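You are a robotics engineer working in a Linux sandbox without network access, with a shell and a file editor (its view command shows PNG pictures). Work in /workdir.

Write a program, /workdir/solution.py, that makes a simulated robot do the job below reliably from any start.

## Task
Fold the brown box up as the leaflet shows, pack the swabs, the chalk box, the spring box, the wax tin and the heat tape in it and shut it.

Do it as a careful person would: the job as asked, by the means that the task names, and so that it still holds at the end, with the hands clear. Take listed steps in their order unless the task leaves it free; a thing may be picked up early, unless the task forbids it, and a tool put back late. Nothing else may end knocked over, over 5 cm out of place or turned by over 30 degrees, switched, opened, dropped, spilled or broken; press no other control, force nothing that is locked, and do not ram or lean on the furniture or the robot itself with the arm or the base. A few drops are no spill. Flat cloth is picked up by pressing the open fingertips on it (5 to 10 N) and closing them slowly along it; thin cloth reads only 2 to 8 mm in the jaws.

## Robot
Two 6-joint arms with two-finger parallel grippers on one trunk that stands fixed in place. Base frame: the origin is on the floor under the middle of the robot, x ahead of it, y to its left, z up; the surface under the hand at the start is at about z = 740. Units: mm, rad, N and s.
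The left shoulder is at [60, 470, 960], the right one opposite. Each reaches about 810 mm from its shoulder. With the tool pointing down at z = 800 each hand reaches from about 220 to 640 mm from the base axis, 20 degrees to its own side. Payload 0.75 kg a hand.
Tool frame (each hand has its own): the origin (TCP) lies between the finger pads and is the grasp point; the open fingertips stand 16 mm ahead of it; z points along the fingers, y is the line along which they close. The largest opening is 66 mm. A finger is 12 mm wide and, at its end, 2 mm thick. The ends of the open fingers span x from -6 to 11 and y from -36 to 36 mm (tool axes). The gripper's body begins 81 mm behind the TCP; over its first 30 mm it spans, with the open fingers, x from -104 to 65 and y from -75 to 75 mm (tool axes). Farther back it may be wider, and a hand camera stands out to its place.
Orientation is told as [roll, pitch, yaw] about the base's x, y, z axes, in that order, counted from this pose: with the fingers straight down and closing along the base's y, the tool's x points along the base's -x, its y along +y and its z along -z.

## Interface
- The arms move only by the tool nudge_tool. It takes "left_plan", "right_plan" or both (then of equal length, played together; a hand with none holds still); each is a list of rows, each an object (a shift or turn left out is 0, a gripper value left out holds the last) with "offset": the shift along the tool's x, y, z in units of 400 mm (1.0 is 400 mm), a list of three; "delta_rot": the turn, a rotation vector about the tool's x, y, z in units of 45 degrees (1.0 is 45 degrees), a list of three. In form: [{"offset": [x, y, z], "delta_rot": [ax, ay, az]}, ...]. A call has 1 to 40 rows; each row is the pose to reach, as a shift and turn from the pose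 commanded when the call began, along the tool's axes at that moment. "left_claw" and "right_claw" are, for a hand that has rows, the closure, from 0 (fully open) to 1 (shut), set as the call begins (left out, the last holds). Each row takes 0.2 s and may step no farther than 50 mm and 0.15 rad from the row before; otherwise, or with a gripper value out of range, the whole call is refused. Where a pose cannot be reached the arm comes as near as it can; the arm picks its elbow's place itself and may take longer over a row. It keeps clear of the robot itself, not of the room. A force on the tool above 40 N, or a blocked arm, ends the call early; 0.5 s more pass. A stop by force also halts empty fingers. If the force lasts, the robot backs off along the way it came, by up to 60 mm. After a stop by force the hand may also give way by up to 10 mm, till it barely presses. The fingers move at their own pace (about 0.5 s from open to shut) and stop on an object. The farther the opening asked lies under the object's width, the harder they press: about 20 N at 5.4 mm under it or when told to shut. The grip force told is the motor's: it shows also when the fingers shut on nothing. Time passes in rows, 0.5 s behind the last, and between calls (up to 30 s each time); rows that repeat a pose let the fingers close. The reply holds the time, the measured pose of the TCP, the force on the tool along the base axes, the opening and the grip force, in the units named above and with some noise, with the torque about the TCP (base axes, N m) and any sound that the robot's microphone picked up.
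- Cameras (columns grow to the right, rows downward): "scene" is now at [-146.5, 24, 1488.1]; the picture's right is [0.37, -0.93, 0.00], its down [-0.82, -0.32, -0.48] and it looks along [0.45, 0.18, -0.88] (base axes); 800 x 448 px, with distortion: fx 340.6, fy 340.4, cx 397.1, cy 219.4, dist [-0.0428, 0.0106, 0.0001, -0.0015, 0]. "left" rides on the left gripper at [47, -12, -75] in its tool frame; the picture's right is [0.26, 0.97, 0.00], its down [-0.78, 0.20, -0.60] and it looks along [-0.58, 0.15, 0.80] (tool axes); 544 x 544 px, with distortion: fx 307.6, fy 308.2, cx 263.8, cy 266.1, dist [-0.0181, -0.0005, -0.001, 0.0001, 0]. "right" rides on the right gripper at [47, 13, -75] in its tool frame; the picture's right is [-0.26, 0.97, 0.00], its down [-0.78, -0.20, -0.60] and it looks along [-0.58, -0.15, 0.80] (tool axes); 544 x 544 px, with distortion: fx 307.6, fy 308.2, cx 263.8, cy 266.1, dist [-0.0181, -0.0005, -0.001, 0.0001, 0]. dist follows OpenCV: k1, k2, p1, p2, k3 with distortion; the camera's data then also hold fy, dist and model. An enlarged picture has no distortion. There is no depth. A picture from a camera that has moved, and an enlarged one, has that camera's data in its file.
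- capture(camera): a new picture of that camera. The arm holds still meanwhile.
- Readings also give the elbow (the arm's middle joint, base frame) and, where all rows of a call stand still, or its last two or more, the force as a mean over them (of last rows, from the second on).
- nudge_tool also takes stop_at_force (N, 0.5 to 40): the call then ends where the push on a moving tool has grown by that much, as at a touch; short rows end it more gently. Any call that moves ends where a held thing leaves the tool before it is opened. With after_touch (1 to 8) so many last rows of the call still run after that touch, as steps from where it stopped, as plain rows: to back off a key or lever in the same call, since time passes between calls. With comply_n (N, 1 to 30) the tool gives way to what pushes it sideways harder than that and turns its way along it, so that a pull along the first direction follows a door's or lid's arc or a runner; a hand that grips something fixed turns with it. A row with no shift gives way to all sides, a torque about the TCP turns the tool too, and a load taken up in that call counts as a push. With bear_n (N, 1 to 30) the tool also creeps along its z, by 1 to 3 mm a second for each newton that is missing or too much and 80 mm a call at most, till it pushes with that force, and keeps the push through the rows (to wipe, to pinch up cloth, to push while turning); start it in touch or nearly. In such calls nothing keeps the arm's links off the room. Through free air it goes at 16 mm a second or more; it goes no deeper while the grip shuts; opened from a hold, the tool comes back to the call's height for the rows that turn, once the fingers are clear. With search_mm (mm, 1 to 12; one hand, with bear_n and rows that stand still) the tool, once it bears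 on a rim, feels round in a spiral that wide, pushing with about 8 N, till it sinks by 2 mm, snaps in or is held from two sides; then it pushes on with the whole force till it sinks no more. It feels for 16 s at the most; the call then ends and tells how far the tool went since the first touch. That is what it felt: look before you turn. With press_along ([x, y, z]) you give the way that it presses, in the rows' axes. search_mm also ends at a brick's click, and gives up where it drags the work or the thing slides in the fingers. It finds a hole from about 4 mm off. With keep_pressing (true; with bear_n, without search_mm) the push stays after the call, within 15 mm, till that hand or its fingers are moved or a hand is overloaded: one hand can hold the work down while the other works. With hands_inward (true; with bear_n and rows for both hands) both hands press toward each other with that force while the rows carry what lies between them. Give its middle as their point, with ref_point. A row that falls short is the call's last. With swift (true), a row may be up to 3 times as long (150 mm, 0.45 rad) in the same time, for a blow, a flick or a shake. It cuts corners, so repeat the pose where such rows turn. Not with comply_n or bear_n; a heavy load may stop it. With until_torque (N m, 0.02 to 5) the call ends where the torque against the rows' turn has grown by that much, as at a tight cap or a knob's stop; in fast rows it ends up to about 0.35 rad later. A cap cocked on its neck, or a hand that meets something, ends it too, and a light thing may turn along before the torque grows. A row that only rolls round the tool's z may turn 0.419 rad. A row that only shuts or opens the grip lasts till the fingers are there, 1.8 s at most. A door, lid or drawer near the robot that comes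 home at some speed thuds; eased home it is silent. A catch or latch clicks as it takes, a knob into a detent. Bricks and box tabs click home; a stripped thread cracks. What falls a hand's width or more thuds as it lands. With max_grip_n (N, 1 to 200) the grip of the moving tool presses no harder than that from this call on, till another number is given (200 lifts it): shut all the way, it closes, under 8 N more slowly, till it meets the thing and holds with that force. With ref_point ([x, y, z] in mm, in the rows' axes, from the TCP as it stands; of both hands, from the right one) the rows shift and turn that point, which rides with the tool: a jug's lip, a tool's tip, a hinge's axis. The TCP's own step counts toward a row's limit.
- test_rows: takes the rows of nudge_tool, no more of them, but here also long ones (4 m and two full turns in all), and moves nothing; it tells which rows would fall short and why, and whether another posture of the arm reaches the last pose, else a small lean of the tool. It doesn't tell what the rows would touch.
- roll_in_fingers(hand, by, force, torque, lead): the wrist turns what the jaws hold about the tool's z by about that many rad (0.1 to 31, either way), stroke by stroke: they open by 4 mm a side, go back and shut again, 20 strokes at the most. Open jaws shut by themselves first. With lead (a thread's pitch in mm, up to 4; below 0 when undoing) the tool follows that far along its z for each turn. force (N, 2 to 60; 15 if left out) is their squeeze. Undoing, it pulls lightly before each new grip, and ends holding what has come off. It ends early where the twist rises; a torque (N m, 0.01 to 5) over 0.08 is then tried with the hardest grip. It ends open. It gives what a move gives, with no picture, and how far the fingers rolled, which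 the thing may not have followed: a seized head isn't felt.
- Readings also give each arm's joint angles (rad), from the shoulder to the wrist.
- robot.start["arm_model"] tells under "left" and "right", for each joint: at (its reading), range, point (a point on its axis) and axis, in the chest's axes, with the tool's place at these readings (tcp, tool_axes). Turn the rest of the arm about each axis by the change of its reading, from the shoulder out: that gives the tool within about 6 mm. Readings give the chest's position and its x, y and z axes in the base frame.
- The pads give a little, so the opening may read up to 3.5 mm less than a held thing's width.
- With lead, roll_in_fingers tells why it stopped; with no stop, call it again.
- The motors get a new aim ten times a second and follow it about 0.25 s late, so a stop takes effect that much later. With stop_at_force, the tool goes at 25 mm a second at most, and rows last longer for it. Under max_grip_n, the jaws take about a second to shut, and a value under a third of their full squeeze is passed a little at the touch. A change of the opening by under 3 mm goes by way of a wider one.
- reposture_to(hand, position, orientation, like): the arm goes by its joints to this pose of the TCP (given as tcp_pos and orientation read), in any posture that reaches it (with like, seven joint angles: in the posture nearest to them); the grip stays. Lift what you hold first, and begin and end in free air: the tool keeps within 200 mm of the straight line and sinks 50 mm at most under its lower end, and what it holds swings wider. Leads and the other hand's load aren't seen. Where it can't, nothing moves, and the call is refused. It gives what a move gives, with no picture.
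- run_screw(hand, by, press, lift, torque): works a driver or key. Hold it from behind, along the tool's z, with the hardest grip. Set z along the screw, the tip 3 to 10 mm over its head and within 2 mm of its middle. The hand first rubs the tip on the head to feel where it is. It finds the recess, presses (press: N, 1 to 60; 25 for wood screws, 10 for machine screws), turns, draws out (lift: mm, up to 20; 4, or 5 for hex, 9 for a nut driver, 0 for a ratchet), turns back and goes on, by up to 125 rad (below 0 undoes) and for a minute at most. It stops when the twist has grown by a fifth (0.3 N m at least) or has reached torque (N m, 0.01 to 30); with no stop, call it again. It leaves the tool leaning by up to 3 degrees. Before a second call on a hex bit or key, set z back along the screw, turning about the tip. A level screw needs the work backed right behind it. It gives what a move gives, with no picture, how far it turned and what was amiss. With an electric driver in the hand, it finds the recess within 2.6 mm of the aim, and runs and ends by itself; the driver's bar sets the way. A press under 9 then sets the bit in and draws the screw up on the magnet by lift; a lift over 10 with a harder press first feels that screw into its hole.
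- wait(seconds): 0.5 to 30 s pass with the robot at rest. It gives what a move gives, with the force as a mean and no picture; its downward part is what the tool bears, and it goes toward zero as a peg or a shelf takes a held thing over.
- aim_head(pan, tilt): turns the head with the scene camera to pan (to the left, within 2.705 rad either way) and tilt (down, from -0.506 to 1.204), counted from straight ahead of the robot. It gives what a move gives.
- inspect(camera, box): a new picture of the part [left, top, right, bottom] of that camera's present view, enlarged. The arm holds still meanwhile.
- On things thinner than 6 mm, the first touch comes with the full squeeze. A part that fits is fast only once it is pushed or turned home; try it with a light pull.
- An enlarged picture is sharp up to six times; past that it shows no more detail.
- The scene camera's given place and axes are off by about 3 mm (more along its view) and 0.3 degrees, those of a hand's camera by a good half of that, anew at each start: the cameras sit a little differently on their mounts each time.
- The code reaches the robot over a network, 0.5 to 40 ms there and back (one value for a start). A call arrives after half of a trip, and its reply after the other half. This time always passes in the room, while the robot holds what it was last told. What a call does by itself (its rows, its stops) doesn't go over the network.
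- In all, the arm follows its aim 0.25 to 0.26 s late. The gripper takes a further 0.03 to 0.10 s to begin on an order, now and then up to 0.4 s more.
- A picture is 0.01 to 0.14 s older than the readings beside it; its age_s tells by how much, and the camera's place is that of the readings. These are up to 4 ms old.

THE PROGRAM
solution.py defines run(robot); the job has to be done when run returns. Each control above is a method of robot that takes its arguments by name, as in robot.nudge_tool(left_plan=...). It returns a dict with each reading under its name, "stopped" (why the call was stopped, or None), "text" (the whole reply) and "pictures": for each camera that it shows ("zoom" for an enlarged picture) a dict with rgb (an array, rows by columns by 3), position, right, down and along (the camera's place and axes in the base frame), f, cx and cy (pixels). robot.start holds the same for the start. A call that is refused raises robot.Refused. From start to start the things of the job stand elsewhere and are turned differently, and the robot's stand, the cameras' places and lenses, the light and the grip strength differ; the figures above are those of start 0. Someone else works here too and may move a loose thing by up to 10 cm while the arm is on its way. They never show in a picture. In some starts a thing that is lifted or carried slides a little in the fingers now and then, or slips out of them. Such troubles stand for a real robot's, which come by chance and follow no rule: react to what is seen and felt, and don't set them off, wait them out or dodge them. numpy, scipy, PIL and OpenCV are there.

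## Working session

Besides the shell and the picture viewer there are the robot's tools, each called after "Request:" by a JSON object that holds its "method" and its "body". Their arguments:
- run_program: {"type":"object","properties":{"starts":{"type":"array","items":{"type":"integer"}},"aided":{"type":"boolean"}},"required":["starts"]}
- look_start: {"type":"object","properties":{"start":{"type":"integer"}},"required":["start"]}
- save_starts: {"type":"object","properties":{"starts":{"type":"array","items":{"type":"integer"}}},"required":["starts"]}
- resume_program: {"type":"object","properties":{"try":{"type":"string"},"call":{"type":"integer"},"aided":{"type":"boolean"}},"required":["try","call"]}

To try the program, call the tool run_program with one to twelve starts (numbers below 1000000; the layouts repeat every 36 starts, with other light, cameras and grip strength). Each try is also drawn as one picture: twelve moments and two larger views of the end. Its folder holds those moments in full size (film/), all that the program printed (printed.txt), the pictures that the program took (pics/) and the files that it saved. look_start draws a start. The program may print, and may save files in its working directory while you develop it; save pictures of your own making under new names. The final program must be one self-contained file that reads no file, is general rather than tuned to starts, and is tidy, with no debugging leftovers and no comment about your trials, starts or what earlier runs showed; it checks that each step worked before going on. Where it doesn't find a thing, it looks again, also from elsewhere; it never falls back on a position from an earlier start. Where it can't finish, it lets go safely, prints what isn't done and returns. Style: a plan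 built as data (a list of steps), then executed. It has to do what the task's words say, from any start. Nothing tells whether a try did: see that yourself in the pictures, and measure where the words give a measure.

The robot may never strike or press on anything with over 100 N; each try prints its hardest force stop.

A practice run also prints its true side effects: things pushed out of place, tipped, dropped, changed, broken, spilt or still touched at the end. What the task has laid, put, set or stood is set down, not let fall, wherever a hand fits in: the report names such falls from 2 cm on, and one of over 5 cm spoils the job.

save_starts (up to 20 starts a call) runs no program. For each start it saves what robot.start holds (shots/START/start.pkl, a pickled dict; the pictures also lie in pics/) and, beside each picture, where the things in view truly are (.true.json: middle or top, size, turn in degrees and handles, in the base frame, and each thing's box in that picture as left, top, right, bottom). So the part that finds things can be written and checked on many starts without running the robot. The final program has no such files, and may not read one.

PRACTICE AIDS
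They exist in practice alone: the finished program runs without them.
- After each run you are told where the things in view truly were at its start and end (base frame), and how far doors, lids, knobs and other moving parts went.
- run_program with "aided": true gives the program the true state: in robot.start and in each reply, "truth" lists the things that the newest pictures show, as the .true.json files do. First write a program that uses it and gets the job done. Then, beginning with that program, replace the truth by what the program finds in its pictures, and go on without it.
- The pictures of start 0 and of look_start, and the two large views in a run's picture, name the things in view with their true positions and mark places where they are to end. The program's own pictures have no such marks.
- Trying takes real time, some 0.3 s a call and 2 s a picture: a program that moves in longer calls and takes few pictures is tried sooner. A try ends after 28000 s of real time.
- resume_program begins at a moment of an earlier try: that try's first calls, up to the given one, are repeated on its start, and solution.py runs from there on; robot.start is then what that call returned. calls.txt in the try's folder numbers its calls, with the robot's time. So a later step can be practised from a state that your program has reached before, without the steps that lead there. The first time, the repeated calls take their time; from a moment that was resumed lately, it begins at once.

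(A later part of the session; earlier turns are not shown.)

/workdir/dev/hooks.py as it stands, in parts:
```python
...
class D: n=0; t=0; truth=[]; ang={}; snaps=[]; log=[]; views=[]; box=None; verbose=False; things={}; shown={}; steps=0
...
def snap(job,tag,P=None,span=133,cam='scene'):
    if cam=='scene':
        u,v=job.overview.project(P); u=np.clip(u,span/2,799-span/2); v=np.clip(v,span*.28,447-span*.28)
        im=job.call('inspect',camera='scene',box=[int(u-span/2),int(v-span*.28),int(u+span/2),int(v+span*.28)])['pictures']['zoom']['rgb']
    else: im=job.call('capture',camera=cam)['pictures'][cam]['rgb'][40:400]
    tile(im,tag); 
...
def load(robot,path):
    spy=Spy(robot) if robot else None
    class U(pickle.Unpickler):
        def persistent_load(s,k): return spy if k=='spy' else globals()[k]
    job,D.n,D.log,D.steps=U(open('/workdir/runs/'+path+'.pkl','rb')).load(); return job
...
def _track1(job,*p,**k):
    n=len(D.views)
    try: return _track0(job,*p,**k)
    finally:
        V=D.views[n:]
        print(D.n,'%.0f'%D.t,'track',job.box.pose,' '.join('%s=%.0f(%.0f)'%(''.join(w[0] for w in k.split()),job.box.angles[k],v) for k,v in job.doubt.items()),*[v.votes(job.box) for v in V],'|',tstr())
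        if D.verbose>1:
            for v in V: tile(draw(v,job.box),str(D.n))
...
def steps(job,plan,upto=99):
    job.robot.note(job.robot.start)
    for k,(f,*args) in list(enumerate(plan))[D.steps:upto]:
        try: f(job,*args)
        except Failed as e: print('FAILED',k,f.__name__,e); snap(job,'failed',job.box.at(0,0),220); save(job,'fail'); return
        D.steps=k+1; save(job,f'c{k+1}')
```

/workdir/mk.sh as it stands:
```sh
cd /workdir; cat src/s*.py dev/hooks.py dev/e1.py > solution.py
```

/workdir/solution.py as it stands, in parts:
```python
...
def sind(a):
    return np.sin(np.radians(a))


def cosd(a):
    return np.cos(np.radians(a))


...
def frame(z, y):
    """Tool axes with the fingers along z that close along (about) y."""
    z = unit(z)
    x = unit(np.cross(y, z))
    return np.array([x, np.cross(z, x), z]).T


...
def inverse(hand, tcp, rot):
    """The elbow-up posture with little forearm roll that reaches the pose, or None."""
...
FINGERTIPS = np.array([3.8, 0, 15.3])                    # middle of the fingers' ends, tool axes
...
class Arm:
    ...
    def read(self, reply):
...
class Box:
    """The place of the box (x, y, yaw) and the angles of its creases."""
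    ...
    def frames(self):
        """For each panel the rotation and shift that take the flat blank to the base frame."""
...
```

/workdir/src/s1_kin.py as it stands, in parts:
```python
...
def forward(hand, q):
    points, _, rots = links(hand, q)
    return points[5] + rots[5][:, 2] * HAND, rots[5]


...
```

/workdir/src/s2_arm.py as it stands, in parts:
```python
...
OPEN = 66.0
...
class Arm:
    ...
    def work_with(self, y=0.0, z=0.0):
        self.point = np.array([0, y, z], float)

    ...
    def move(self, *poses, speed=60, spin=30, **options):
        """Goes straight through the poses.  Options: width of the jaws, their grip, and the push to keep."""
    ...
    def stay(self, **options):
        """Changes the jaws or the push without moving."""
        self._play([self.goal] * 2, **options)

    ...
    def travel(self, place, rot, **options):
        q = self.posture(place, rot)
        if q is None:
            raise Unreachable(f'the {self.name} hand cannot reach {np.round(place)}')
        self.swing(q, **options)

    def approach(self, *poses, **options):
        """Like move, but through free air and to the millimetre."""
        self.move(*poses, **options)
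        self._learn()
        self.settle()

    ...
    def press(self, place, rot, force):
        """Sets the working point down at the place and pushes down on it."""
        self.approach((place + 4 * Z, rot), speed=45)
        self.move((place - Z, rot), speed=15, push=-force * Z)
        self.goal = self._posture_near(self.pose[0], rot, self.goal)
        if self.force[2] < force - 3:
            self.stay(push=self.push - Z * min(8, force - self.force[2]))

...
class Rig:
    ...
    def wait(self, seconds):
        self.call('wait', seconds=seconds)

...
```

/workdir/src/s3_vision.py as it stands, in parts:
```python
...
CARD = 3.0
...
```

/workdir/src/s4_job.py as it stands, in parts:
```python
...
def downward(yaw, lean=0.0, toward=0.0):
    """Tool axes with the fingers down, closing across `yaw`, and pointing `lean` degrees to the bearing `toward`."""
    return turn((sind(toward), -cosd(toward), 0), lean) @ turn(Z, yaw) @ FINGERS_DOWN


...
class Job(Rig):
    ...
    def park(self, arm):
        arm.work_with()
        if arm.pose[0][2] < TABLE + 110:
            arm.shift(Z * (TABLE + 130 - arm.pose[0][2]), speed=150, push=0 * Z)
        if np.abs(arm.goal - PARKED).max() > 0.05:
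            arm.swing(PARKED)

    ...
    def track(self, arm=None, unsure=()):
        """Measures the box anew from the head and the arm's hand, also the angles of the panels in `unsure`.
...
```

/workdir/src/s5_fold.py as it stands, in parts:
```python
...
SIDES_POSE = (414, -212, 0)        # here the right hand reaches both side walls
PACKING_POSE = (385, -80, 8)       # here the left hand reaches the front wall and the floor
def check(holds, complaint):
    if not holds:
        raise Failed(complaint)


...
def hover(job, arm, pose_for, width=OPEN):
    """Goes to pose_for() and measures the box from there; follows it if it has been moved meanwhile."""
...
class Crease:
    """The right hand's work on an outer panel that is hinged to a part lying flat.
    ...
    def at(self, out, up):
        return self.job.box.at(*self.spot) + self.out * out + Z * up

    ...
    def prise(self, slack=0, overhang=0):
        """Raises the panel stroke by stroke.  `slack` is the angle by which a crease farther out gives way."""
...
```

View /workdir/runs/064_start23/snaps0.jpg

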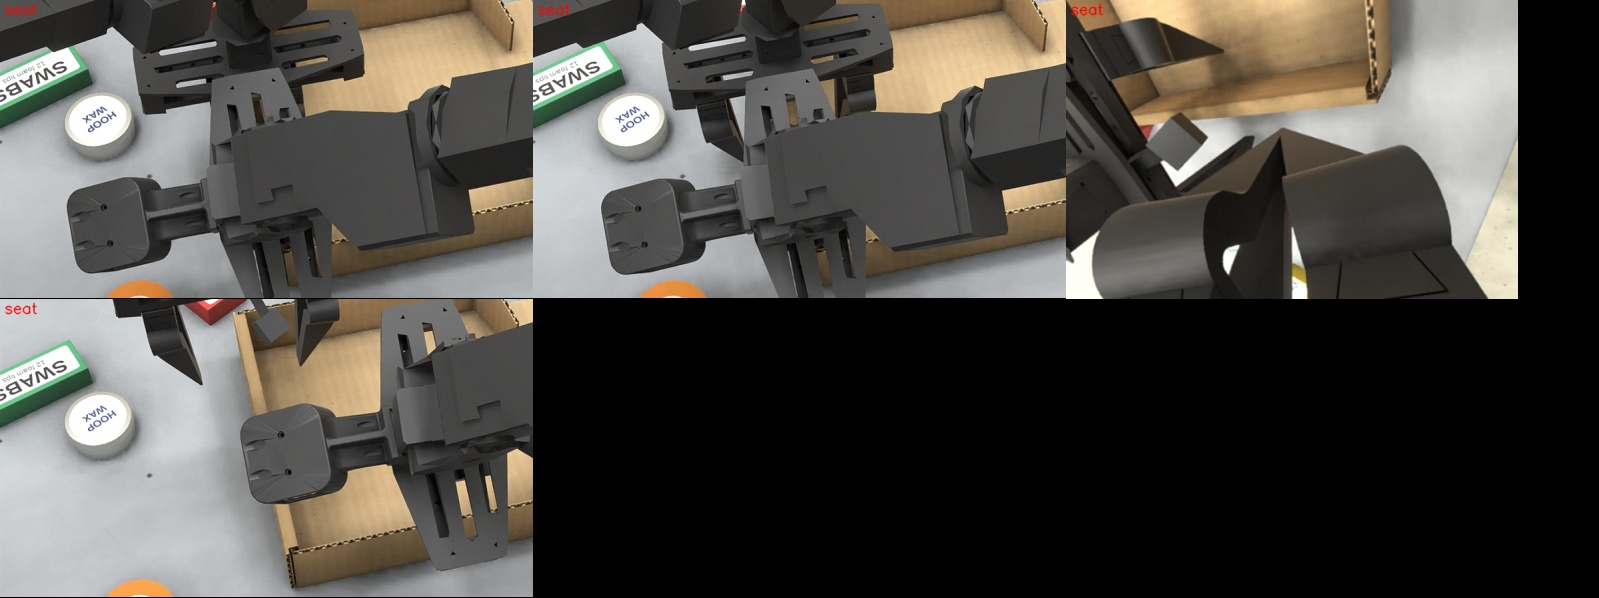

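```bash
cd /workdir; cat > dev/ik1.py <<'E'
import numpy as np,sys
exec(open('/workdir/solution.py').read())
def _b(*r): return np.stack(np.meshgrid(*[np.linspace(a,b,2+int(abs(b-a)/8)) for a,b in r]),-1).reshape(-1,3)
def pose(box,name,spot,pointing,side):
    rot,shift=box.frames()[name]
    return rot@np.r_[spot,1.5]+shift, frame(rot@(cosd(pointing),sind(pointing),0),side*rot[:,2])
for name,spot,pt in (('near wing',(-133,-295),70),('near wing',(-133,-295),90),('far wing',(133,-295),110),('flap',(50,-345),50)):
  for side in (1,-1):
    for bw,lid in ((45,0),(48,12),(80,5)):
        row=[]
        for a in (0,40,80,120,155) if name!='flap' else (30,60,90,120,140):
            b=Box((392,-82,6)); b.angles.update({'back wall':bw,'lid':lid,name:a})
            p,R=pose(b,name,spot,pt,side); q=inverse('right',p-R@FINGERTIPS,R)
            row.append('  --  ' if q is None else ' '.join('%.1f'%v for v in q))
        print(name,pt,side,bw,lid,' | '.join(row))
E
python3 dev/ik1.py
```

```text
near wing 70 1 45 0 -0.1 -0.2 2.7 1.3 0.8 -1.0 | 0.2 -0.3 2.6 0.8 0.7 0.3 | 0.3 -0.2 2.4 0.6 0.9 1.2 | 0.2 0.0 2.1 0.5 1.2 1.9 | 0.1 0.2 2.0 0.6 1.3 2.3
near wing 70 1 48 12 0.4 -0.4 2.6 0.7 0.6 -0.2 | 0.6 -0.3 2.4 0.2 0.7 1.1 | 0.6 -0.2 2.2 0.2 1.0 1.8 | 0.5 0.0 2.0 0.3 1.2 2.3 | 0.3 0.1 1.9 0.4 1.3 2.7
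near wing 70 1 80 5 1.0 -0.2 2.2 -0.3 0.9 1.1 | 1.1 0.0 2.0 -0.3 1.2 1.8 | 1.0 0.2 1.7 -0.2 1.4 2.3 | 0.9 0.3 1.5 -0.0 1.6 2.9 | 0.7 0.3 1.5 0.1 1.6 -3.0
near wing 70 -1 45 0 -0.1 -0.2 2.8 1.3 0.8 2.1 | 0.2 -0.3 2.6 0.8 0.7 -2.8 | 0.3 -0.2 2.3 0.5 0.9 -1.9 | 0.2 0.0 2.1 0.5 1.2 -1.3 | 0.1 0.2 2.0 0.6 1.3 -0.8
near wing 70 -1 48 12 0.4 -0.4 2.6 0.7 0.6 3.0 | 0.6 -0.4 2.4 0.2 0.7 -2.0 | 0.6 -0.1 2.2 0.2 1.0 -1.3 | 0.5 0.0 2.0 0.3 1.2 -0.8 | 0.3 0.2 1.9 0.4 1.3 -0.4
near wing 70 -1 80 5 1.0 -0.2 2.2 -0.3 0.9 -2.0 | 1.1 0.0 2.0 -0.3 1.2 -1.3 | 1.0 0.2 1.7 -0.2 1.4 -0.8 | 0.9 0.3 1.5 -0.0 1.6 -0.3 | 0.7 0.3 1.5 0.1 1.6 0.2
near wing 90 1 45 0 -0.1 -0.0 2.5 0.9 1.1 -0.8 | 0.0 -0.1 2.4 0.9 1.1 0.0 | 0.0 -0.0 2.4 0.9 1.1 0.8 | 0.0 0.0 2.3 0.9 1.1 1.5 | 0.0 0.1 2.3 0.9 1.1 2.0
near wing 90 1 48 12 0.3 -0.2 2.4 0.6 1.0 -0.2 | 0.3 -0.2 2.3 0.6 1.0 0.6 | 0.3 -0.1 2.3 0.6 1.0 1.3 | 0.3 -0.1 2.2 0.6 1.0 2.0 | 0.3 -0.1 2.2 0.6 1.0 2.5
near wing 90 1 80 5 0.8 -0.1 2.0 0.1 1.1 0.7 | 0.9 -0.0 1.9 0.1 1.2 1.4 | 0.8 0.0 1.9 0.1 1.2 2.1 | 0.8 0.1 1.8 0.1 1.2 2.8 | 0.8 0.1 1.8 0.1 1.2 -2.9
near wing 90 -1 45 0 -0.1 -0.1 2.5 0.9 1.1 2.4 |   --   | 0.1 -0.1 2.4 0.9 1.1 -2.4 | 0.0 0.0 2.3 0.9 1.1 -1.7 | 0.0 0.1 2.3 0.9 1.1 -1.1
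near wing 90 -1 48 12 0.3 -0.2 2.4 0.6 1.0 2.9 | 0.3 -0.2 2.3 0.6 1.0 -2.6 | 0.4 -0.2 2.3 0.6 1.0 -1.8 | 0.3 -0.1 2.2 0.6 1.0 -1.2 | 0.3 -0.0 2.2 0.6 1.0 -0.6
near wing 90 -1 80 5 0.8 -0.1 2.0 0.1 1.1 -2.4 | 0.9 -0.0 1.9 0.1 1.1 -1.7 | 0.9 0.1 1.9 0.1 1.2 -1.0 | 0.8 0.1 1.8 0.1 1.2 -0.4 | 0.8 0.1 1.8 0.1 1.2 0.2
far wing 110 1 45 0 0.1 1.0 0.7 0.7 1.8 -0.1 | 0.1 0.8 0.9 0.5 1.7 -0.8 | 0.2 0.5 1.3 0.5 1.3 -1.4 | 0.2 0.3 1.7 0.6 0.9 -2.2 |   --  
far wing 110 1 48 12 0.2 1.0 0.6 0.5 1.9 0.1 | 0.3 0.9 0.7 0.3 1.8 -0.5 | 0.4 0.6 1.1 0.2 1.4 -1.2 | 0.4 0.3 1.6 0.2 1.0 -1.8 | 0.3 0.2 1.8 0.4 0.7 -2.7
far wing 110 1 80 5   --   |   --   |   --   | 0.7 0.6 1.0 -0.3 1.5 -1.4 | 0.7 0.4 1.4 -0.3 1.1 -2.0
far wing 110 -1 45 0 0.1 1.0 0.8 0.7 1.8 3.0 | 0.1 0.8 1.0 0.5 1.7 2.3 | 0.2 0.5 1.3 0.5 1.3 1.7 | 0.2 0.3 1.7 0.6 1.0 0.9 | 0.1 0.3 1.9 0.9 0.8 -0.0
far wing 110 -1 48 12   --   | 0.3 0.8 0.8 0.3 1.8 2.6 | 0.4 0.6 1.2 0.2 1.4 2.0 | 0.4 0.3 1.6 0.2 1.0 1.3 | 0.3 0.2 1.8 0.4 0.7 0.5
far wing 110 -1 80 5   --   |   --   |   --   | 0.7 0.6 1.0 -0.3 1.5 1.7 | 0.7 0.4 1.4 -0.3 1.1 1.1
flap 50 1 45 0 0.3 -0.0 2.3 0.5 0.2 -0.2 | 0.6 0.0 2.1 -1.0 0.6 1.1 | 0.8 0.3 2.0 -1.2 1.1 1.1 | 0.9 0.5 1.9 -1.4 1.4 1.1 | 0.9 0.7 1.9 -1.5 1.7 1.0
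flap 50 1 48 12 0.5 -0.0 2.1 -0.6 0.5 0.9 | 0.8 0.1 2.0 -1.0 1.0 1.1 | 0.9 0.4 1.8 -1.2 1.4 1.0 | 0.9 0.7 1.8 -1.5 1.7 0.9 | 0.9 0.8 1.8 -1.6 1.8 0.8
flap 50 1 80 5 0.9 0.3 1.6 -0.9 1.1 1.0 | 1.0 0.5 1.5 -1.1 1.5 0.8 | 1.1 0.7 1.4 -1.4 1.8 0.6 | 1.1 0.9 1.4 -1.7 1.9 0.4 |   --  
flap 50 -1 45 0 0.3 -0.0 2.3 0.5 0.2 2.9 | 0.6 0.0 2.2 -1.0 0.6 -2.0 | 0.8 0.3 2.1 -1.2 1.1 -2.0 | 0.9 0.5 2.0 -1.4 1.4 -2.1 | 0.9 0.7 1.9 -1.5 1.7 -2.1
flap 50 -1 48 12 0.5 -0.0 2.1 -0.6 0.5 -2.2 | 0.8 0.1 2.0 -1.0 1.0 -2.1 | 0.9 0.4 1.9 -1.2 1.3 -2.1 | 0.9 0.6 1.8 -1.5 1.7 -2.3 | 0.9 0.8 1.8 -1.6 1.8 -2.4
flap 50 -1 80 5 0.9 0.3 1.7 -0.9 1.1 -2.1 | 1.0 0.5 1.5 -1.1 1.5 -2.3 | 1.1 0.7 1.4 -1.4 1.8 -2.5 | 1.1 0.9 1.5 -1.7 1.9 -2.7 |   --  
```

```bash
cd /workdir; cat > src/s6_lid.py <<'E'


# ---------------------------------------------------------------- the lid

def on_back(job, back, lid, flap=None, lean=42, depth=13):
    """The right hand's pose with the fingertips on the outside of the flap or else the lid, `depth` from its edge."""
    chain = [(48.2, back), (182.7, back + lid)] + ([] if flap is None else [(39.5, back + lid + flap)])
    total = chain[-1][1]
    chain += [(-depth, max(total, 114 - lean)), (CARD / 2, total - 90)]
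    y, z = sum(length * np.array([cosd(angle), sind(angle)]) for length, angle in chain)
    return job.box.at(0, -96.6 - y, CARD / 2 + z), downward(job.box.pose[2], lean, job.box.pose[2] + 90)


def hold_front(job):
    """The left jaws take the finished front wall and press it on the table."""
    arm = job.left

    def pose(z):
        return job.box.at(0, 93.2, z), downward(job.box.pose[2])

    arm.work_with()
    hover(job, arm, lambda: pose(85), width=40)
    arm.press(*pose(CARD), 14)
    arm.stay(width=0)


def raise_back(job):
    """Prises up the edge of the flap, and with the fingertips under it takes the lid and the back wall up."""
    arm = job.right
    crease = Crease(job, 'flap', (0, -327.5), 39.5)
    crease.prise()
    flap, ahead = crease.angle, job.box.rot[:, 1]
    arm.work_with(2)
    place, rot = on_back(job, 0, 0, flap)
    arm.move((place - 30 * ahead + 50 * Z, rot), width=0)
    arm.approach((place - 25 * ahead, rot))
    arm.move((place, rot), speed=30, push=2 * ahead)
    snap(job, 'back', job.box.at(0, -300, 20), 200)
    arm.move(*[on_back(job, back, min(back, 10), flap) for back in range(5, 91, 5)], speed=110, push=0 * Z)
    snap(job, 'back', job.box.at(0, -80, 120), 300)
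    job.wait(2)
    arm.move(*[on_back(job, back, 0, flap) for back in range(90, 24, -5)], speed=140)
    job.box.angles.update({'back wall': 45, 'lid': 2})
    job.track(arm, ('back wall', 'lid', 'flap'))


def fold_in(job, name, spot, pointing, over):
    """Takes a panel of the raised lid at a spot, the fingers pointing along it, and turns it in to the angle `over`."""
    arm, rest = job.right, 0.65 * over - 12

    def pose(angle, back=0):
        rot, shift = Box(job.box.pose, {**job.box.angles, name: angle}).frames()[name]
        along = rot @ (cosd(pointing), sind(pointing), 0)
        return rot @ np.r_[spot, CARD / 2] + shift - back * along, frame(along, rot[:, 2])

    arm.work_with()
    arm.travel(*pose(job.box.angles[name], 70), width=OPEN)
    job.track(arm, ('back wall', 'lid', 'flap'))
    start = job.box.angles[name]
    arm.approach(pose(start, 50), pose(start), width=40)
    arm.stay(width=0)
    snap(job, name, cam='right')
    check(arm.width > 1, f'the {name} is not between the jaws')
    arm.move(*[pose(angle) for angle in np.linspace(start, over, 12)], spin=42)
    job.wait(6)
    snap(job, name, arm.pose[0], 200)
    check(arm.width > 1, f'the {name} has slipped from the jaws')
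    arm.move(*[pose(angle) for angle in np.linspace(over - 10, rest, 5)], spin=42)
    job.box.angles[name] = rest
    arm.stay(width=30)
    arm.move(pose(rest, 110), speed=90)
    job.track(arm, ('back wall', 'lid', 'flap', name))
E
cat > dev/e1.py <<'E'
PLAN=[(find_blank,),(calibrate,),(slide_blank,),(fold_panel,'far side',(106.5,-40),48.2,SIDES_POSE,8),(fold_panel,'near side',(-106.5,-40),48.2,SIDES_POSE,8),(fold_ears,'near'),(fold_ears,'far'),
 (lambda j:j.park(j.left),),(fold_panel,'wall top',(-15,148),48.7,PACKING_POSE,3,14),(slide_to_packing,),(raise_front,),(roll_front,),(seat_tabs,),
 (hold_front,),(raise_back,),(fold_in,'far wing',(132,-293),102,155),(fold_in,'near wing',(-132,-293),75,155),(fold_in,'flap',(50,-345),50,140)]
def run(robot):
    job=load(robot,'064_start23/c13'); D.verbose=1
    steps(job,PLAN)
E
sh mk.sh; python3 dev/dry.py 23 v 2>&1 | grep -E "FAILED|dry|DRY|Error"
```

```text
DRY leaflet ['swing+7', 'travel+4', 'fold_in+10'] 635.0011871474801
DRY leaflet ['track+6', '_track1+2', 'fold_in+11'] 635.0011871474801
DRY leaflet ['_track1+2', 'fold_in+11', 'steps+3'] 635.0011871474801
DRY leaflet ['move+13', 'approach+2', 'fold_in+13'] 631.5721297783429
DRY leaflet ['stay+2', 'fold_in+14', 'steps+3'] 631.5721297783429
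DRY leaflet ['run+2', '<module>+28'] 631.5721297783429
DRY leaflet ['<module>+28'] 631.5721297783429
FAILED 15 fold_in the right hand cannot reach [ 490. -298.  892.]
dry ok 85 s 12 views
```

```bash
cd /workdir; python3 - <<'E'
import cv2,numpy as np,json
S=[cv2.imread(f'shots/{s}/pics/000_scene.png')[30:400,130:730] for s in (0,7,22,23,11,30)]
cv2.imwrite('pics/m1.jpg',np.vstack([np.hstack(S[:3]),np.hstack(S[3:])]))
t=json.load(open('shots/0/pics/000_scene.true.json'))
for x in t['things'][:8]: print(x)
print([x['name'] for x in t['things']])
E
ls runs/043_start23/pics | head -5; ls runs | tail -30 | tr '\n' ' '
```

```text
{'name': 'brown box', 'centre': [372.0, -133.0, 741.0], 'size': [213.0, 193.0, 3.0], 'yaw': 162.0, 'tilt': 0, 'foot_top_z': [740.0, 743.0], 'box': [473, 166, 581, 266]}
{'name': 'swabs', 'centre': [421.0, 138.0, 750.0], 'size': [85.0, 34.0, 20.0], 'yaw': -171.0, 'tilt': 0, 'foot_top_z': [740.0, 760.0], 'box': [424, 149, 443, 180]}
{'name': 'brown box inside', 'top': [372.0, -135.0, 743.0], 'size': [186.0, 156.0], 'yaw': 162.0}
{'name': 'chalk box', 'centre': [290.0, 211.0, 749.0], 'size': [62.0, 40.0, 18.0], 'yaw': 11.0, 'tilt': 0, 'foot_top_z': [740.0, 758.0], 'box': [381, 182, 401, 207]}
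{'name': 'spring box', 'centre': [567.0, -3.0, 750.0], 'size': [55.0, 40.0, 20.0], 'yaw': 16.0, 'tilt': 0, 'foot_top_z': [740.0, 760.0], 'box': [488, 131, 505, 151]}
{'name': 'wax tin', 'centre': [535.0, 100.0, 750.0], 'size': [50.0, 50.0, 20.0], 'yaw': 59.0, 'tilt': 0, 'foot_top_z': [740.0, 760.0], 'box': [450, 130, 468, 148]}
{'name': 'heat tape', 'centre': [580.0, 225.0, 749.0], 'size': [52.0, 52.0, 19.0], 'yaw': -55.0, 'tilt': 0, 'foot_top_z': [740.0, 759.0], 'box': [414, 107, 432, 125]}
{'name': 'brown box right side', 'centre': [248.0, -92.0, 741.0], 'moves': 'turns', 'axis': [0.32, 0.95, 0.0], 'pivot': [271.0, -99.0, 741.0], 'now': 0.0, 'shut_open': [90.0, 0.0], 'box': [464, 220, 541, 271]}
['brown box', 'swabs', 'brown box inside', 'chalk box', 'spring box', 'wax tin', 'heat tape', 'brown box right side', 'brown box right front ear', 'brown box right back ear', 'brown box front wall', 'brown box back wall', 'brown box wall top', 'brown box inner wall', 'brown box left side', 'brown box right lid wing']
000_left.json
000_left.png
000_right.json
000_right.png
000_scene.json
038_start23 039_start23 040_start23 041_start23 042_start23 043_start23 043_start3 043_start31 043_start6 044_start23 045_start23 046_start23 047_start23 048_start23 049_start23 050_start23 051_start23 052_start23 053_start23 054_start23 055_start23 056_start23 057_start23 058_start23 059_start23 060_start23 061_start23 062_start23 063_start23 064_start23 
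```

View /workdir/pics/m1.jpg

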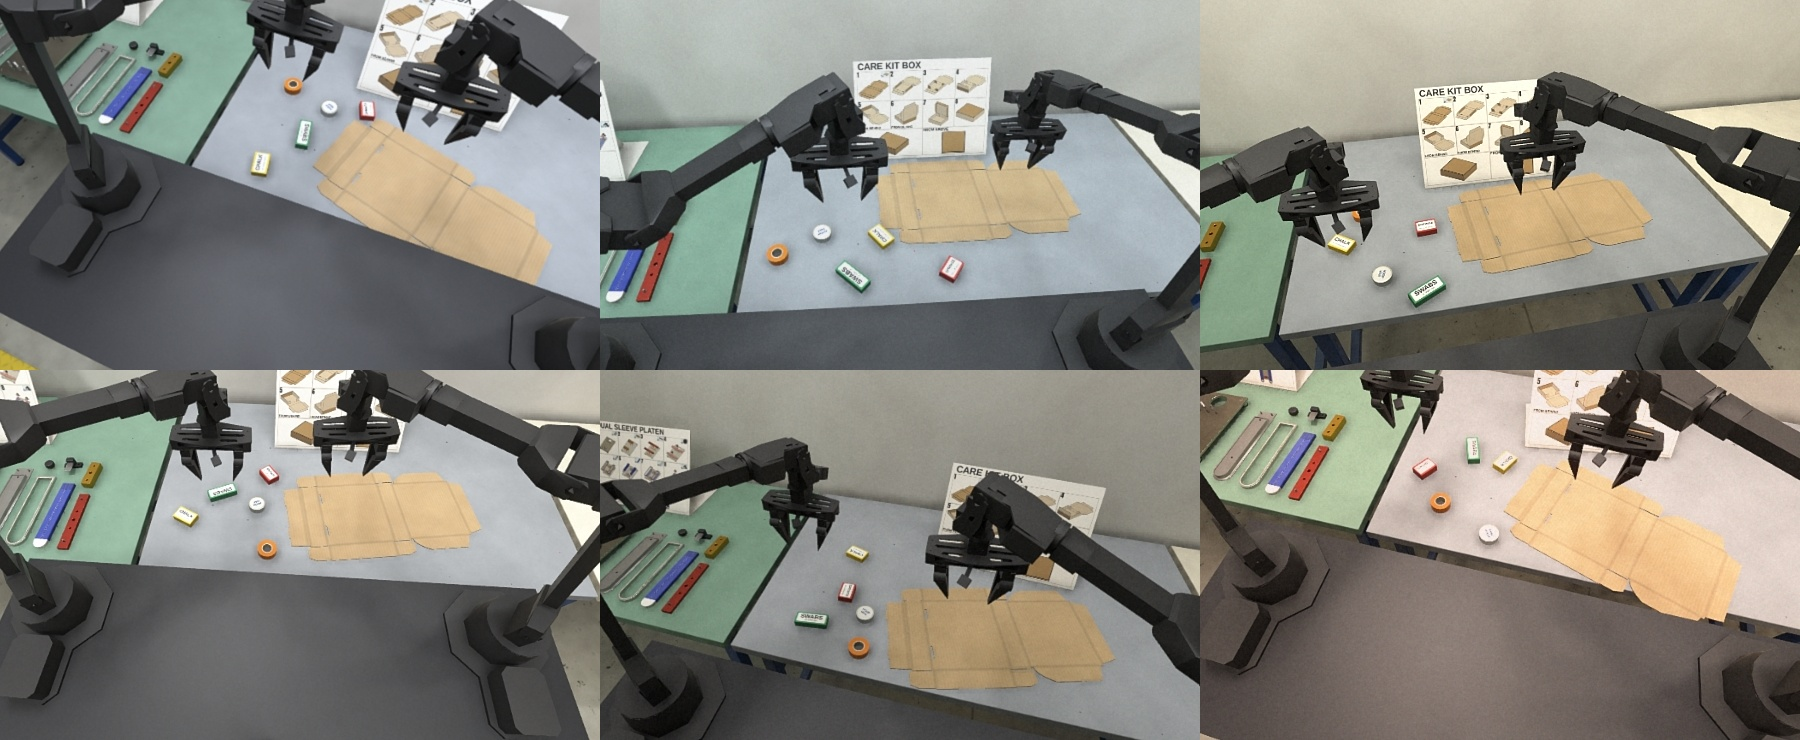

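```bash
cd /workdir; sed -i "s/(('near wing',(-133,-295),70).*):/(('far wing',(133,-295),92),('far wing',(133,-295),100)):/; s/((45,0),(48,12),(80,5))/((38,0),(47,0),(55,5))/" dev/ik1.py; python3 dev/ik1.py
```

```text
far wing 92 1 38 0 -0.0 0.8 1.3 0.9 1.4 -0.5 | -0.0 0.7 1.3 0.9 1.4 -1.1 | 0.0 0.6 1.5 0.9 1.3 -1.8 | -0.0 0.5 1.6 0.9 1.3 -2.6 | -0.0 0.5 1.7 1.0 1.2 3.0
far wing 92 1 47 0 0.1 0.7 1.3 0.8 1.4 -0.3 | 0.1 0.6 1.3 0.8 1.3 -1.0 | 0.1 0.5 1.4 0.8 1.3 -1.7 | 0.1 0.5 1.6 0.8 1.2 -2.4 |   --  
far wing 92 1 55 5 0.2 0.6 1.2 0.5 1.4 -0.0 | 0.2 0.6 1.2 0.5 1.3 -0.7 | 0.3 0.5 1.3 0.5 1.3 -1.4 | 0.3 0.4 1.5 0.5 1.2 -2.1 | 0.2 0.4 1.6 0.6 1.1 -2.8
far wing 92 -1 38 0 -0.0 0.8 1.3 0.9 1.4 2.7 | -0.0 0.7 1.4 0.9 1.4 2.0 | -0.0 0.6 1.5 0.9 1.3 1.3 | -0.0 0.6 1.6 0.9 1.3 0.5 | -0.0 0.5 1.7 1.0 1.3 -0.2
far wing 92 -1 47 0 0.1 0.7 1.3 0.8 1.4 2.8 | 0.1 0.6 1.3 0.8 1.3 2.2 | 0.1 0.5 1.4 0.8 1.3 1.5 | 0.1 0.5 1.6 0.8 1.2 0.7 | 0.1 0.4 1.6 0.8 1.2 0.0
far wing 92 -1 55 5   --   | 0.2 0.6 1.2 0.5 1.3 2.4 | 0.3 0.5 1.3 0.5 1.3 1.7 | 0.3 0.4 1.5 0.5 1.2 1.0 | 0.2 0.4 1.6 0.6 1.1 0.4
far wing 100 1 38 0 -0.0 0.9 1.1 0.8 1.6 -0.4 | 0.0 0.8 1.2 0.8 1.5 -1.0 | 0.1 0.6 1.4 0.8 1.3 -1.7 | 0.0 0.5 1.7 0.9 1.1 -2.6 | -0.0 0.4 1.8 1.0 1.1 2.9
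far wing 100 1 47 0 0.1 0.8 1.1 0.7 1.6 -0.2 | 0.1 0.7 1.1 0.6 1.5 -0.9 | 0.2 0.5 1.4 0.6 1.3 -1.5 | 0.2 0.4 1.6 0.7 1.1 -2.3 |   --  
far wing 100 1 55 5 0.2 0.8 1.0 0.5 1.6 0.0 | 0.3 0.7 1.0 0.4 1.5 -0.6 | 0.3 0.5 1.2 0.4 1.3 -1.3 | 0.3 0.4 1.5 0.4 1.1 -2.0 | 0.3 0.3 1.7 0.5 1.0 -2.7
far wing 100 -1 38 0 -0.0 0.9 1.1 0.8 1.6 2.8 | 0.0 0.7 1.2 0.8 1.5 2.1 | 0.0 0.6 1.4 0.8 1.3 1.4 | 0.0 0.5 1.7 0.9 1.1 0.6 | -0.0 0.5 1.8 1.0 1.1 -0.2
far wing 100 -1 47 0 0.1 0.8 1.1 0.7 1.5 2.9 | 0.1 0.7 1.2 0.6 1.5 2.3 | 0.1 0.5 1.4 0.6 1.3 1.6 | 0.1 0.4 1.6 0.7 1.1 0.8 | 0.1 0.4 1.8 0.8 1.0 0.0
far wing 100 -1 55 5   --   | 0.3 0.7 1.1 0.4 1.5 2.5 | 0.3 0.5 1.3 0.4 1.3 1.9 | 0.3 0.4 1.5 0.4 1.1 1.1 | 0.3 0.3 1.7 0.5 1.0 0.4
```

```bash
cd /workdir; sed -i 's/frame(along, rot\[:, 2\])/frame(along, cosd(pointing) * rot[:, 2])/; s/arm.travel(\*pose(job.box.angles\[name\], 70), width=OPEN)/start = max(job.box.angles[name], 20)\n    arm.travel(*pose(start, 70), width=OPEN)/; /^    start = job.box.angles\[name\]$/d' src/s6_lid.py; sh mk.sh; python3 dev/dry.py 23 v 2>&1 | grep -E "FAILED|dry|DRY|Error"
```

```text
dry ok 174 s 22 views
```

Request:
{"method": "resume_program", "body": {"try": "064_start23", "call": 316, "aided": true}}

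```text
start 23: the program ran to its end; ended at 588 s after 53 calls; force stops 0; side effects: kit box is still touched; kit box front is still touched; kit box inner is still touched; picture: runs/065_start23/film.png
truly, at the start (base frame, mm): brown box middle [437.0, -215.0, 741.0], turned -172.0 degrees; swabs middle [480.0, 182.0, 750.0], turned 115.0 degrees; brown box inside top [438.0, -217.0, 743.0], turned -172.0 degrees; chalk box middle [384.0, 276.0, 749.0], turned -116.0 degrees; spring box middle [562.0, 44.0, 750.0], turned -142.0 degrees; wax tin middle [440.0, 73.0, 750.0], turned 112.0 degrees; heat tape middle [288.0, 33.0, 749.0], turned 78.0 degrees; brown box right front ear middle [290.0, -113.0, 741.0], turned to -0.0 degrees (shut 90.0, open 0.0); brown box front wall middle [420.0, -96.0, 741.0], turned to -0.0 degrees (shut 90.0, open 0.0); brown box wall top middle [416.0, -69.0, 741.0], turned to -0.0 degrees (shut 90.0, open 0.0); brown box right side middle [308.0, -234.0, 741.0], turned to 0.0 degrees (shut 90.0, open 0.0); brown box inner wall middle [412.0, -42.0, 741.0], turned to 0.0 degrees (shut 90.0, open 0.0); brown box left front ear middle [549.0, -75.0, 741.0], turned to -0.0 degrees (shut 90.0, open 0.0); brown box right back ear middle [326.0, -353.0, 741.0], turned to 0.0 degrees (shut 90.0, open 0.0); brown box back wall middle [455.0, -335.0, 741.0], turned to -0.0 degrees (shut 90.0, open 0.0); brown box left side middle [567.0, -196.0, 741.0], turned to 0.0 degrees (shut 90.0, open 0.0)
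truly, at the end (base frame, mm): brown box middle [397.0, -87.0, 742.0], turned -175.0 degrees; swabs middle [480.0, 182.0, 750.0], turned 115.0 degrees; brown box inside top [397.0, -89.0, 743.0], turned -175.0 degrees; chalk box middle [384.0, 276.0, 749.0], turned -116.0 degrees; spring box middle [562.0, 44.0, 750.0], turned -142.0 degrees; wax tin middle [434.0, 130.0, 750.0], turned 122.0 degrees; heat tape middle [268.0, 105.0, 749.0], turned 112.0 degrees; brown box front wall middle [389.0, 9.0, 766.0], turned to 89.7 degrees (shut 90.0, open 0.0); brown box inner wall middle [390.0, 3.0, 767.0], turned to 99.8 degrees (shut 90.0, open 0.0); brown box wall top middle [389.0, 6.0, 790.0], turned to 80.7 degrees (shut 90.0, open 0.0); brown box left front ear middle [467.0, 13.0, 766.0], turned to 89.6 degrees (shut 90.0, open 0.0); brown box right front ear middle [312.0, 0.0, 766.0], turned to 89.6 degrees (shut 90.0, open 0.0); brown box lid flap middle [425.0, -427.0, 770.0], turned to 38.5 degrees (shut 90.0, open 0.0); brown box left side middle [504.0, -78.0, 766.0], turned to 88.8 degrees (shut 90.0, open 0.0); brown box right side middle [290.0, -96.0, 766.0], turned to 88.8 degrees (shut 90.0, open 0.0); brown box lid middle [417.0, -322.0, 749.0], turned to 5.8 degrees (shut 90.0, open 0.0)
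truly, parts that move: brown box right front ear turns from 90 (shut) to 0 (open) degrees: -0 at the start, -0 to 90 on the way, 89.6 at the end; brown box front wall turns from 90 (shut) to 0 (open) degrees: -0 at the start, -0 to 90.5 on the way, 89.7 at the end; brown box wall top turns from 90 (shut) to 0 (open) degrees: -0 at the start, -0 to 87.5 on the way, 80.7 at the end; brown box right side turns from 90 (shut) to 0 (open) degrees: 0 at the start, 0 to 88.9 on the way, 88.8 at the end; brown box inner wall turns from 90 (shut) to 0 (open) degrees: 0 at the start, 0 to 110.6 on the way, 99.8 at the end; brown box left front ear turns from 90 (shut) to 0 (open) degrees: -0 at the start, -0 to 90 on the way, 89.6 at the end; brown box right back ear turns from 90 (shut) to 0 (open) degrees: 0 at the start, 0 to 73.5 on the way, 73.3 at the end; brown box back wall turns from 90 (shut) to 0 (open) degrees: -0 at the start, -0 to 0.5 on the way, 0.5 at the end
B397,-86,741,5 t0 
336 542 track [390.  -87.7   5. ] fw=90(2) wt=70(2) iw=110(2) f=0(1) ns=90(2) nfe=88(2) nbe=82(2) fs=93(1) ffe=88(2) fbe=82(2) [329  11] [79  1] | B397,-86,741,5 t0 
337 544 stroke+7 r e [ 0.8  0.  -0.7] z29.3 w 65.9 F [3 1 4] B397,-86,741,5 t0 
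338 546 stroke+8 r e [-0.6 -0.6 -0.9] z4.9 w 65.9 F [0 0 3] B397,-86,741,5 t0 
339 547 stroke+8 r e [-2.7 -0.4 -0.4] z0.4 w 65.9 F [ 3  0 24] B397,-86,741,5 t0 
340 548 stroke+9 r e [ 0.1 -1.1 -0. ] z0.3 w 62.8 F [ 8 -5 23] B397,-86,741,5 t0 
341 550 stroke+12 r e [-3.1  8.8 -4.3] z-2.8 w 36.7 F [ 0 -1 11] B397,-86,741,5 t0 flap=6
343 554 stroke+14 r e [-0.1 -0.3 -3.8] z5.7 w 65.9 F [ 9  3 -6] B397,-87,741,5 t0 
344 555 stroke+16 r e [-0.1 -0.2 -0.5] z44.5 w 65.9 F [ 0  1 -7] B397,-87,741,5 t0 
346 555 track [389.9 -88.6   4.7] fw=90(2) wt=70(2) iw=110(2) f=6(1) ns=90(2) nfe=88(2) nbe=82(2) fs=93(1) ffe=88(2) fbe=82(2) [328  10] [80  0] | B397,-87,741,5 t0 
347 557 stroke+7 r e [ 0.2 -0.1 -0.2] z29.8 w 65.9 F [-1  1  4] B397,-87,741,5 t0 
348 558 stroke+8 r e [-0.9  0.7 -0.4] z5.4 w 65.9 F [2 0 5] B397,-87,741,5 t0 
349 560 stroke+8 r e [-3.4  0.4 -0.5] z0.3 w 65.9 F [ 1  1 24] B397,-87,741,5 t0 
350 561 stroke+9 r e [ 0.3 -1.3 -0.1] z0.2 w 62.8 F [ 3 -4 24] B397,-87,741,5 t0 
351 564 stroke+12 r e [-0.2 -3.4 -3.6] z-2.2 w 47.2 F [ -2 -10  16] B397,-87,741,5 t0 flap=76
353 568 stroke+14 r e [-0.   0.4 -3.9] z5.5 w 65.9 F [10  4 -7] B397,-87,741,5 t0 flap=39
354 569 stroke+16 r e [-1.3 -0.3 -0.3] z44.7 w 65.9 F [ 6  1 -6] B397,-87,741,5 t0 
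356 569 track [390.2 -88.1   4.8] fw=90(2) wt=70(2) iw=110(2) f=38(1) ns=90(2) nfe=88(2) nbe=82(2) fs=93(1) ffe=88(2) fbe=82(2) [326   9] [79  1] | B397,-87,741,5 t0 
357 572 raise_back+8 r e [-0.9 -0.6  1.3] z63.7 w 0.0 F [-9  4  2] B397,-87,741,5 t0 
358 574 raise_back+9 r e [-1.1  0.9  0.3] z12.7 w 0.0 F [-7  2  6] B397,-87,741,5 t0 
359 576 raise_back+10 r e [-0.4  2.3  0. ] z12.4 w 0.0 F [10 -5 -8] B397,-87,741,5 t0 
361 582 raise_back+12 r e [ 1.1 -0.5 -0.5] z247.9 w 0.0 F [-9 -5 -1] B397,-87,742,5 t0 fB=70
364 588 raise_back+15 r e [-2.9 -0.6 -2.1] z119.2 w 0.0 F [-4  1  3] B397,-87,742,5 t0 lid=6
368 588 track [ 404.2 -112.   -12. ] fw=90(2) wt=70(2) iw=110(2) bw=52(2) l=-19(3) f=66(2) ns=90(2) nfe=88(2) nbe=82(2) fs=93(1) ffe=88(2) fbe=82(2) [111 258] [ 0 32] [204 256] [122 258] | B397,-87,742,5 t0 
FAILED 14 raise_back the box does not look as it should
CHECKPOINT fail 369 588 B397,-87,742,5 t0 nS=89 fS=89 FW=90 WT=81 IW=100 nF=90 fF=90 lid=6 flap=38
```

```bash
cd /workdir; head -20 runs/065_start23/printed.txt | cut -c1-110; python3 - <<'E'
s=open('src/s6_lid.py').read()
s=s.replace("chain = [(48.2, back), (182.7, back + lid)] + ([] if flap is None else [(39.5, back + lid + flap)])","chain = [(48.2, back), (175, back + lid)] + ([] if flap is None else [(39.5, back + lid + flap)])")
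s=s.replace('''    crease = Crease(job, 'flap', (0, -327.5), 39.5)
    crease.prise()
    flap, ahead = crease.angle, job.box.rot[:, 1]
''','''    flap, ahead = job.box.angles['flap'], job.box.rot[:, 1]
''')
s=s.replace("def raise_back(job):",'''def prise(job, name, spot, length):
    Crease(job, name, spot, length).prise()


def raise_back(job):''')
open('src/s6_lid.py','w').write(s)
s=open('dev/e1.py').read().replace("(hold_front,),","(hold_front,),(prise,'flap',(0,-327.5),39.5),").replace("'064_start23/c13');","'065_start23/fail'); D.steps=15; job.box.pose[:]=390.2,-88.1,4.8; job.box.angles.update({'back wall':0,'lid':0,'flap':38}); a=job.right; L=[l for l in D.log if l[0]==354][0]; a.q,a.goal,a.order,a.heading=L[2:6]; a.sent=forward('right',a.order); a.trim*=0; a.work_with(); D.n=356;")
open('dev/e1.py','w').write(s)
s=open('dev/hooks.py').read().replace("for k,v in job.doubt.items()),","for k,v in job.doubt.items() if len(p)>1 and k in p[1]),")
open('dev/hooks.py','w').write(s)
E
sh mk.sh; python3 dev/dry.py 23 v 2>&1 | grep -E "FAILED|dry|DRY|Error"
```

```text
317 513 hover+3 l e [0.9 1.5 0.7] z85.7 w 40.2 F [ 4 -4  4] B398,-85,742,5 t0 nS=89 fS=89 FW=90 WT=81 IW=98 nF
319 513 track [392.5 -86.7   5.5] fw=90(1) wt=70(2) iw=110(2) ns=90(2) nfe=88(2) nbe=82(2) fs=93(1) ffe=88(2) 
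320 517 hold_front+9 l e [-1.   2.1 -1.1] z5.9 w 40.2 F [-2  3  2] B398,-85,742,5 t0 
321 518 hold_front+9 l e [ 0.6 -0.2 -1.3] z5.7 w 40.2 F [-4  6  3] B398,-85,742,5 t0 
322 519 hold_front+9 l e [ 0.5 -0.3  0.7] z2.7 w 39.0 F [-10  14  21] B398,-85,741,5 t0 
323 525 hold_front+10 l e [ 0.2 -1.5  0.2] z2.9 w 12.5 F [-1  3 20] B397,-85,741,5 t0 
CHECKPOINT c14 323 525 B397,-85,741,5 t0 nS=89 fS=89 FW=90 WT=81 IW=98 nF=90 fF=90 nB=73
324 528 hover+3 r e [-1.3 -0.2  1. ] z81.0 w 65.9 F [11  2 -4] B397,-85,741,5 t0 
326 528 track [390.7 -87.1   5.4] fw=90(2) wt=70(2) iw=110(2) ns=90(2) nfe=88(2) nbe=82(2) fs=93(1) ffe=88(2) 
327 531 stroke+7 r e [-0.5  0.1 -0.7] z29.3 w 65.9 F [1 1 4] B397,-85,741,5 t0 
328 532 stroke+8 r e [-0.  -0.2  0.2] z6.0 w 65.9 F [3 0 4] B397,-85,741,5 t0 
329 534 stroke+8 r e [-3.4 -0.4 -0.4] z0.4 w 65.9 F [ 2 -1 23] B397,-85,741,5 t0 
330 535 stroke+9 r e [ 0.  -1.   0.1] z0.5 w 62.4 F [ 8 -5 22] B397,-85,741,5 t0 
331 538 stroke+12 r e [-4.4 10.7 -5.3] z-3.8 w 29.2 F [-1  0 10] B397,-86,741,5 t0 
333 540 stroke+14 r e [ 0.1 -0.3 -3.5] z6.0 w 65.9 F [ 8  3 -5] B397,-86,741,5 t0 
334 542 stroke+16 r e [ 0.2  0.2 -0.2] z44.8 w 65.9 F [ 0  1 -6] B397,-86,741,5 t0 
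336 542 track [390.  -87.7   5. ] fw=90(2) wt=70(2) iw=110(2) f=0(1) ns=90(2) nfe=88(2) nbe=82(2) fs=93(1) ffe
337 544 stroke+7 r e [ 0.8  0.  -0.7] z29.3 w 65.9 F [3 1 4] B397,-86,741,5 t0 
338 546 stroke+8 r e [-0.6 -0.6 -0.9] z4.9 w 65.9 F [0 0 3] B397,-86,741,5 t0 
339 547 stroke+8 r e [-2.7 -0.4 -0.4] z0.4 w 65.9 F [ 3  0 24] B397,-86,741,5 t0 
dry ok 120 s 14 views
```

View /workdir/runs/065_start23/snaps0.jpg

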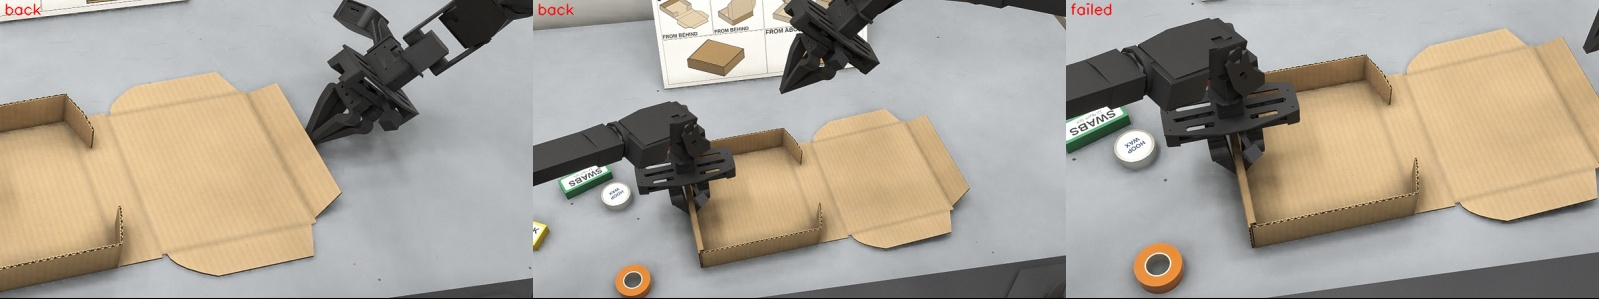

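```bash
cd /workdir; sed -i "s/(raise_back,),/(fold_ear,'near back ear',157),(fold_ear,'far back ear',157),(lambda j:hover(j,j.right,lambda:(j.box.at(0,-390,90),downward(j.box.pose[2],20,90))),),(raise_back,),/; s/'flap':38})/'flap':38,'near back ear':73,'far back ear':70,'wall top':82,'inner wall':98,'near side':89,'far side':89})/; s/D.n=356;/D.n=356; lift_off(a,100);/" dev/e1.py; sh mk.sh; python3 dev/dry.py 23 v 2>&1 | grep -E "FAILED|dry|DRY|Error"
```

```text
dry ok 165 s 20 views
```

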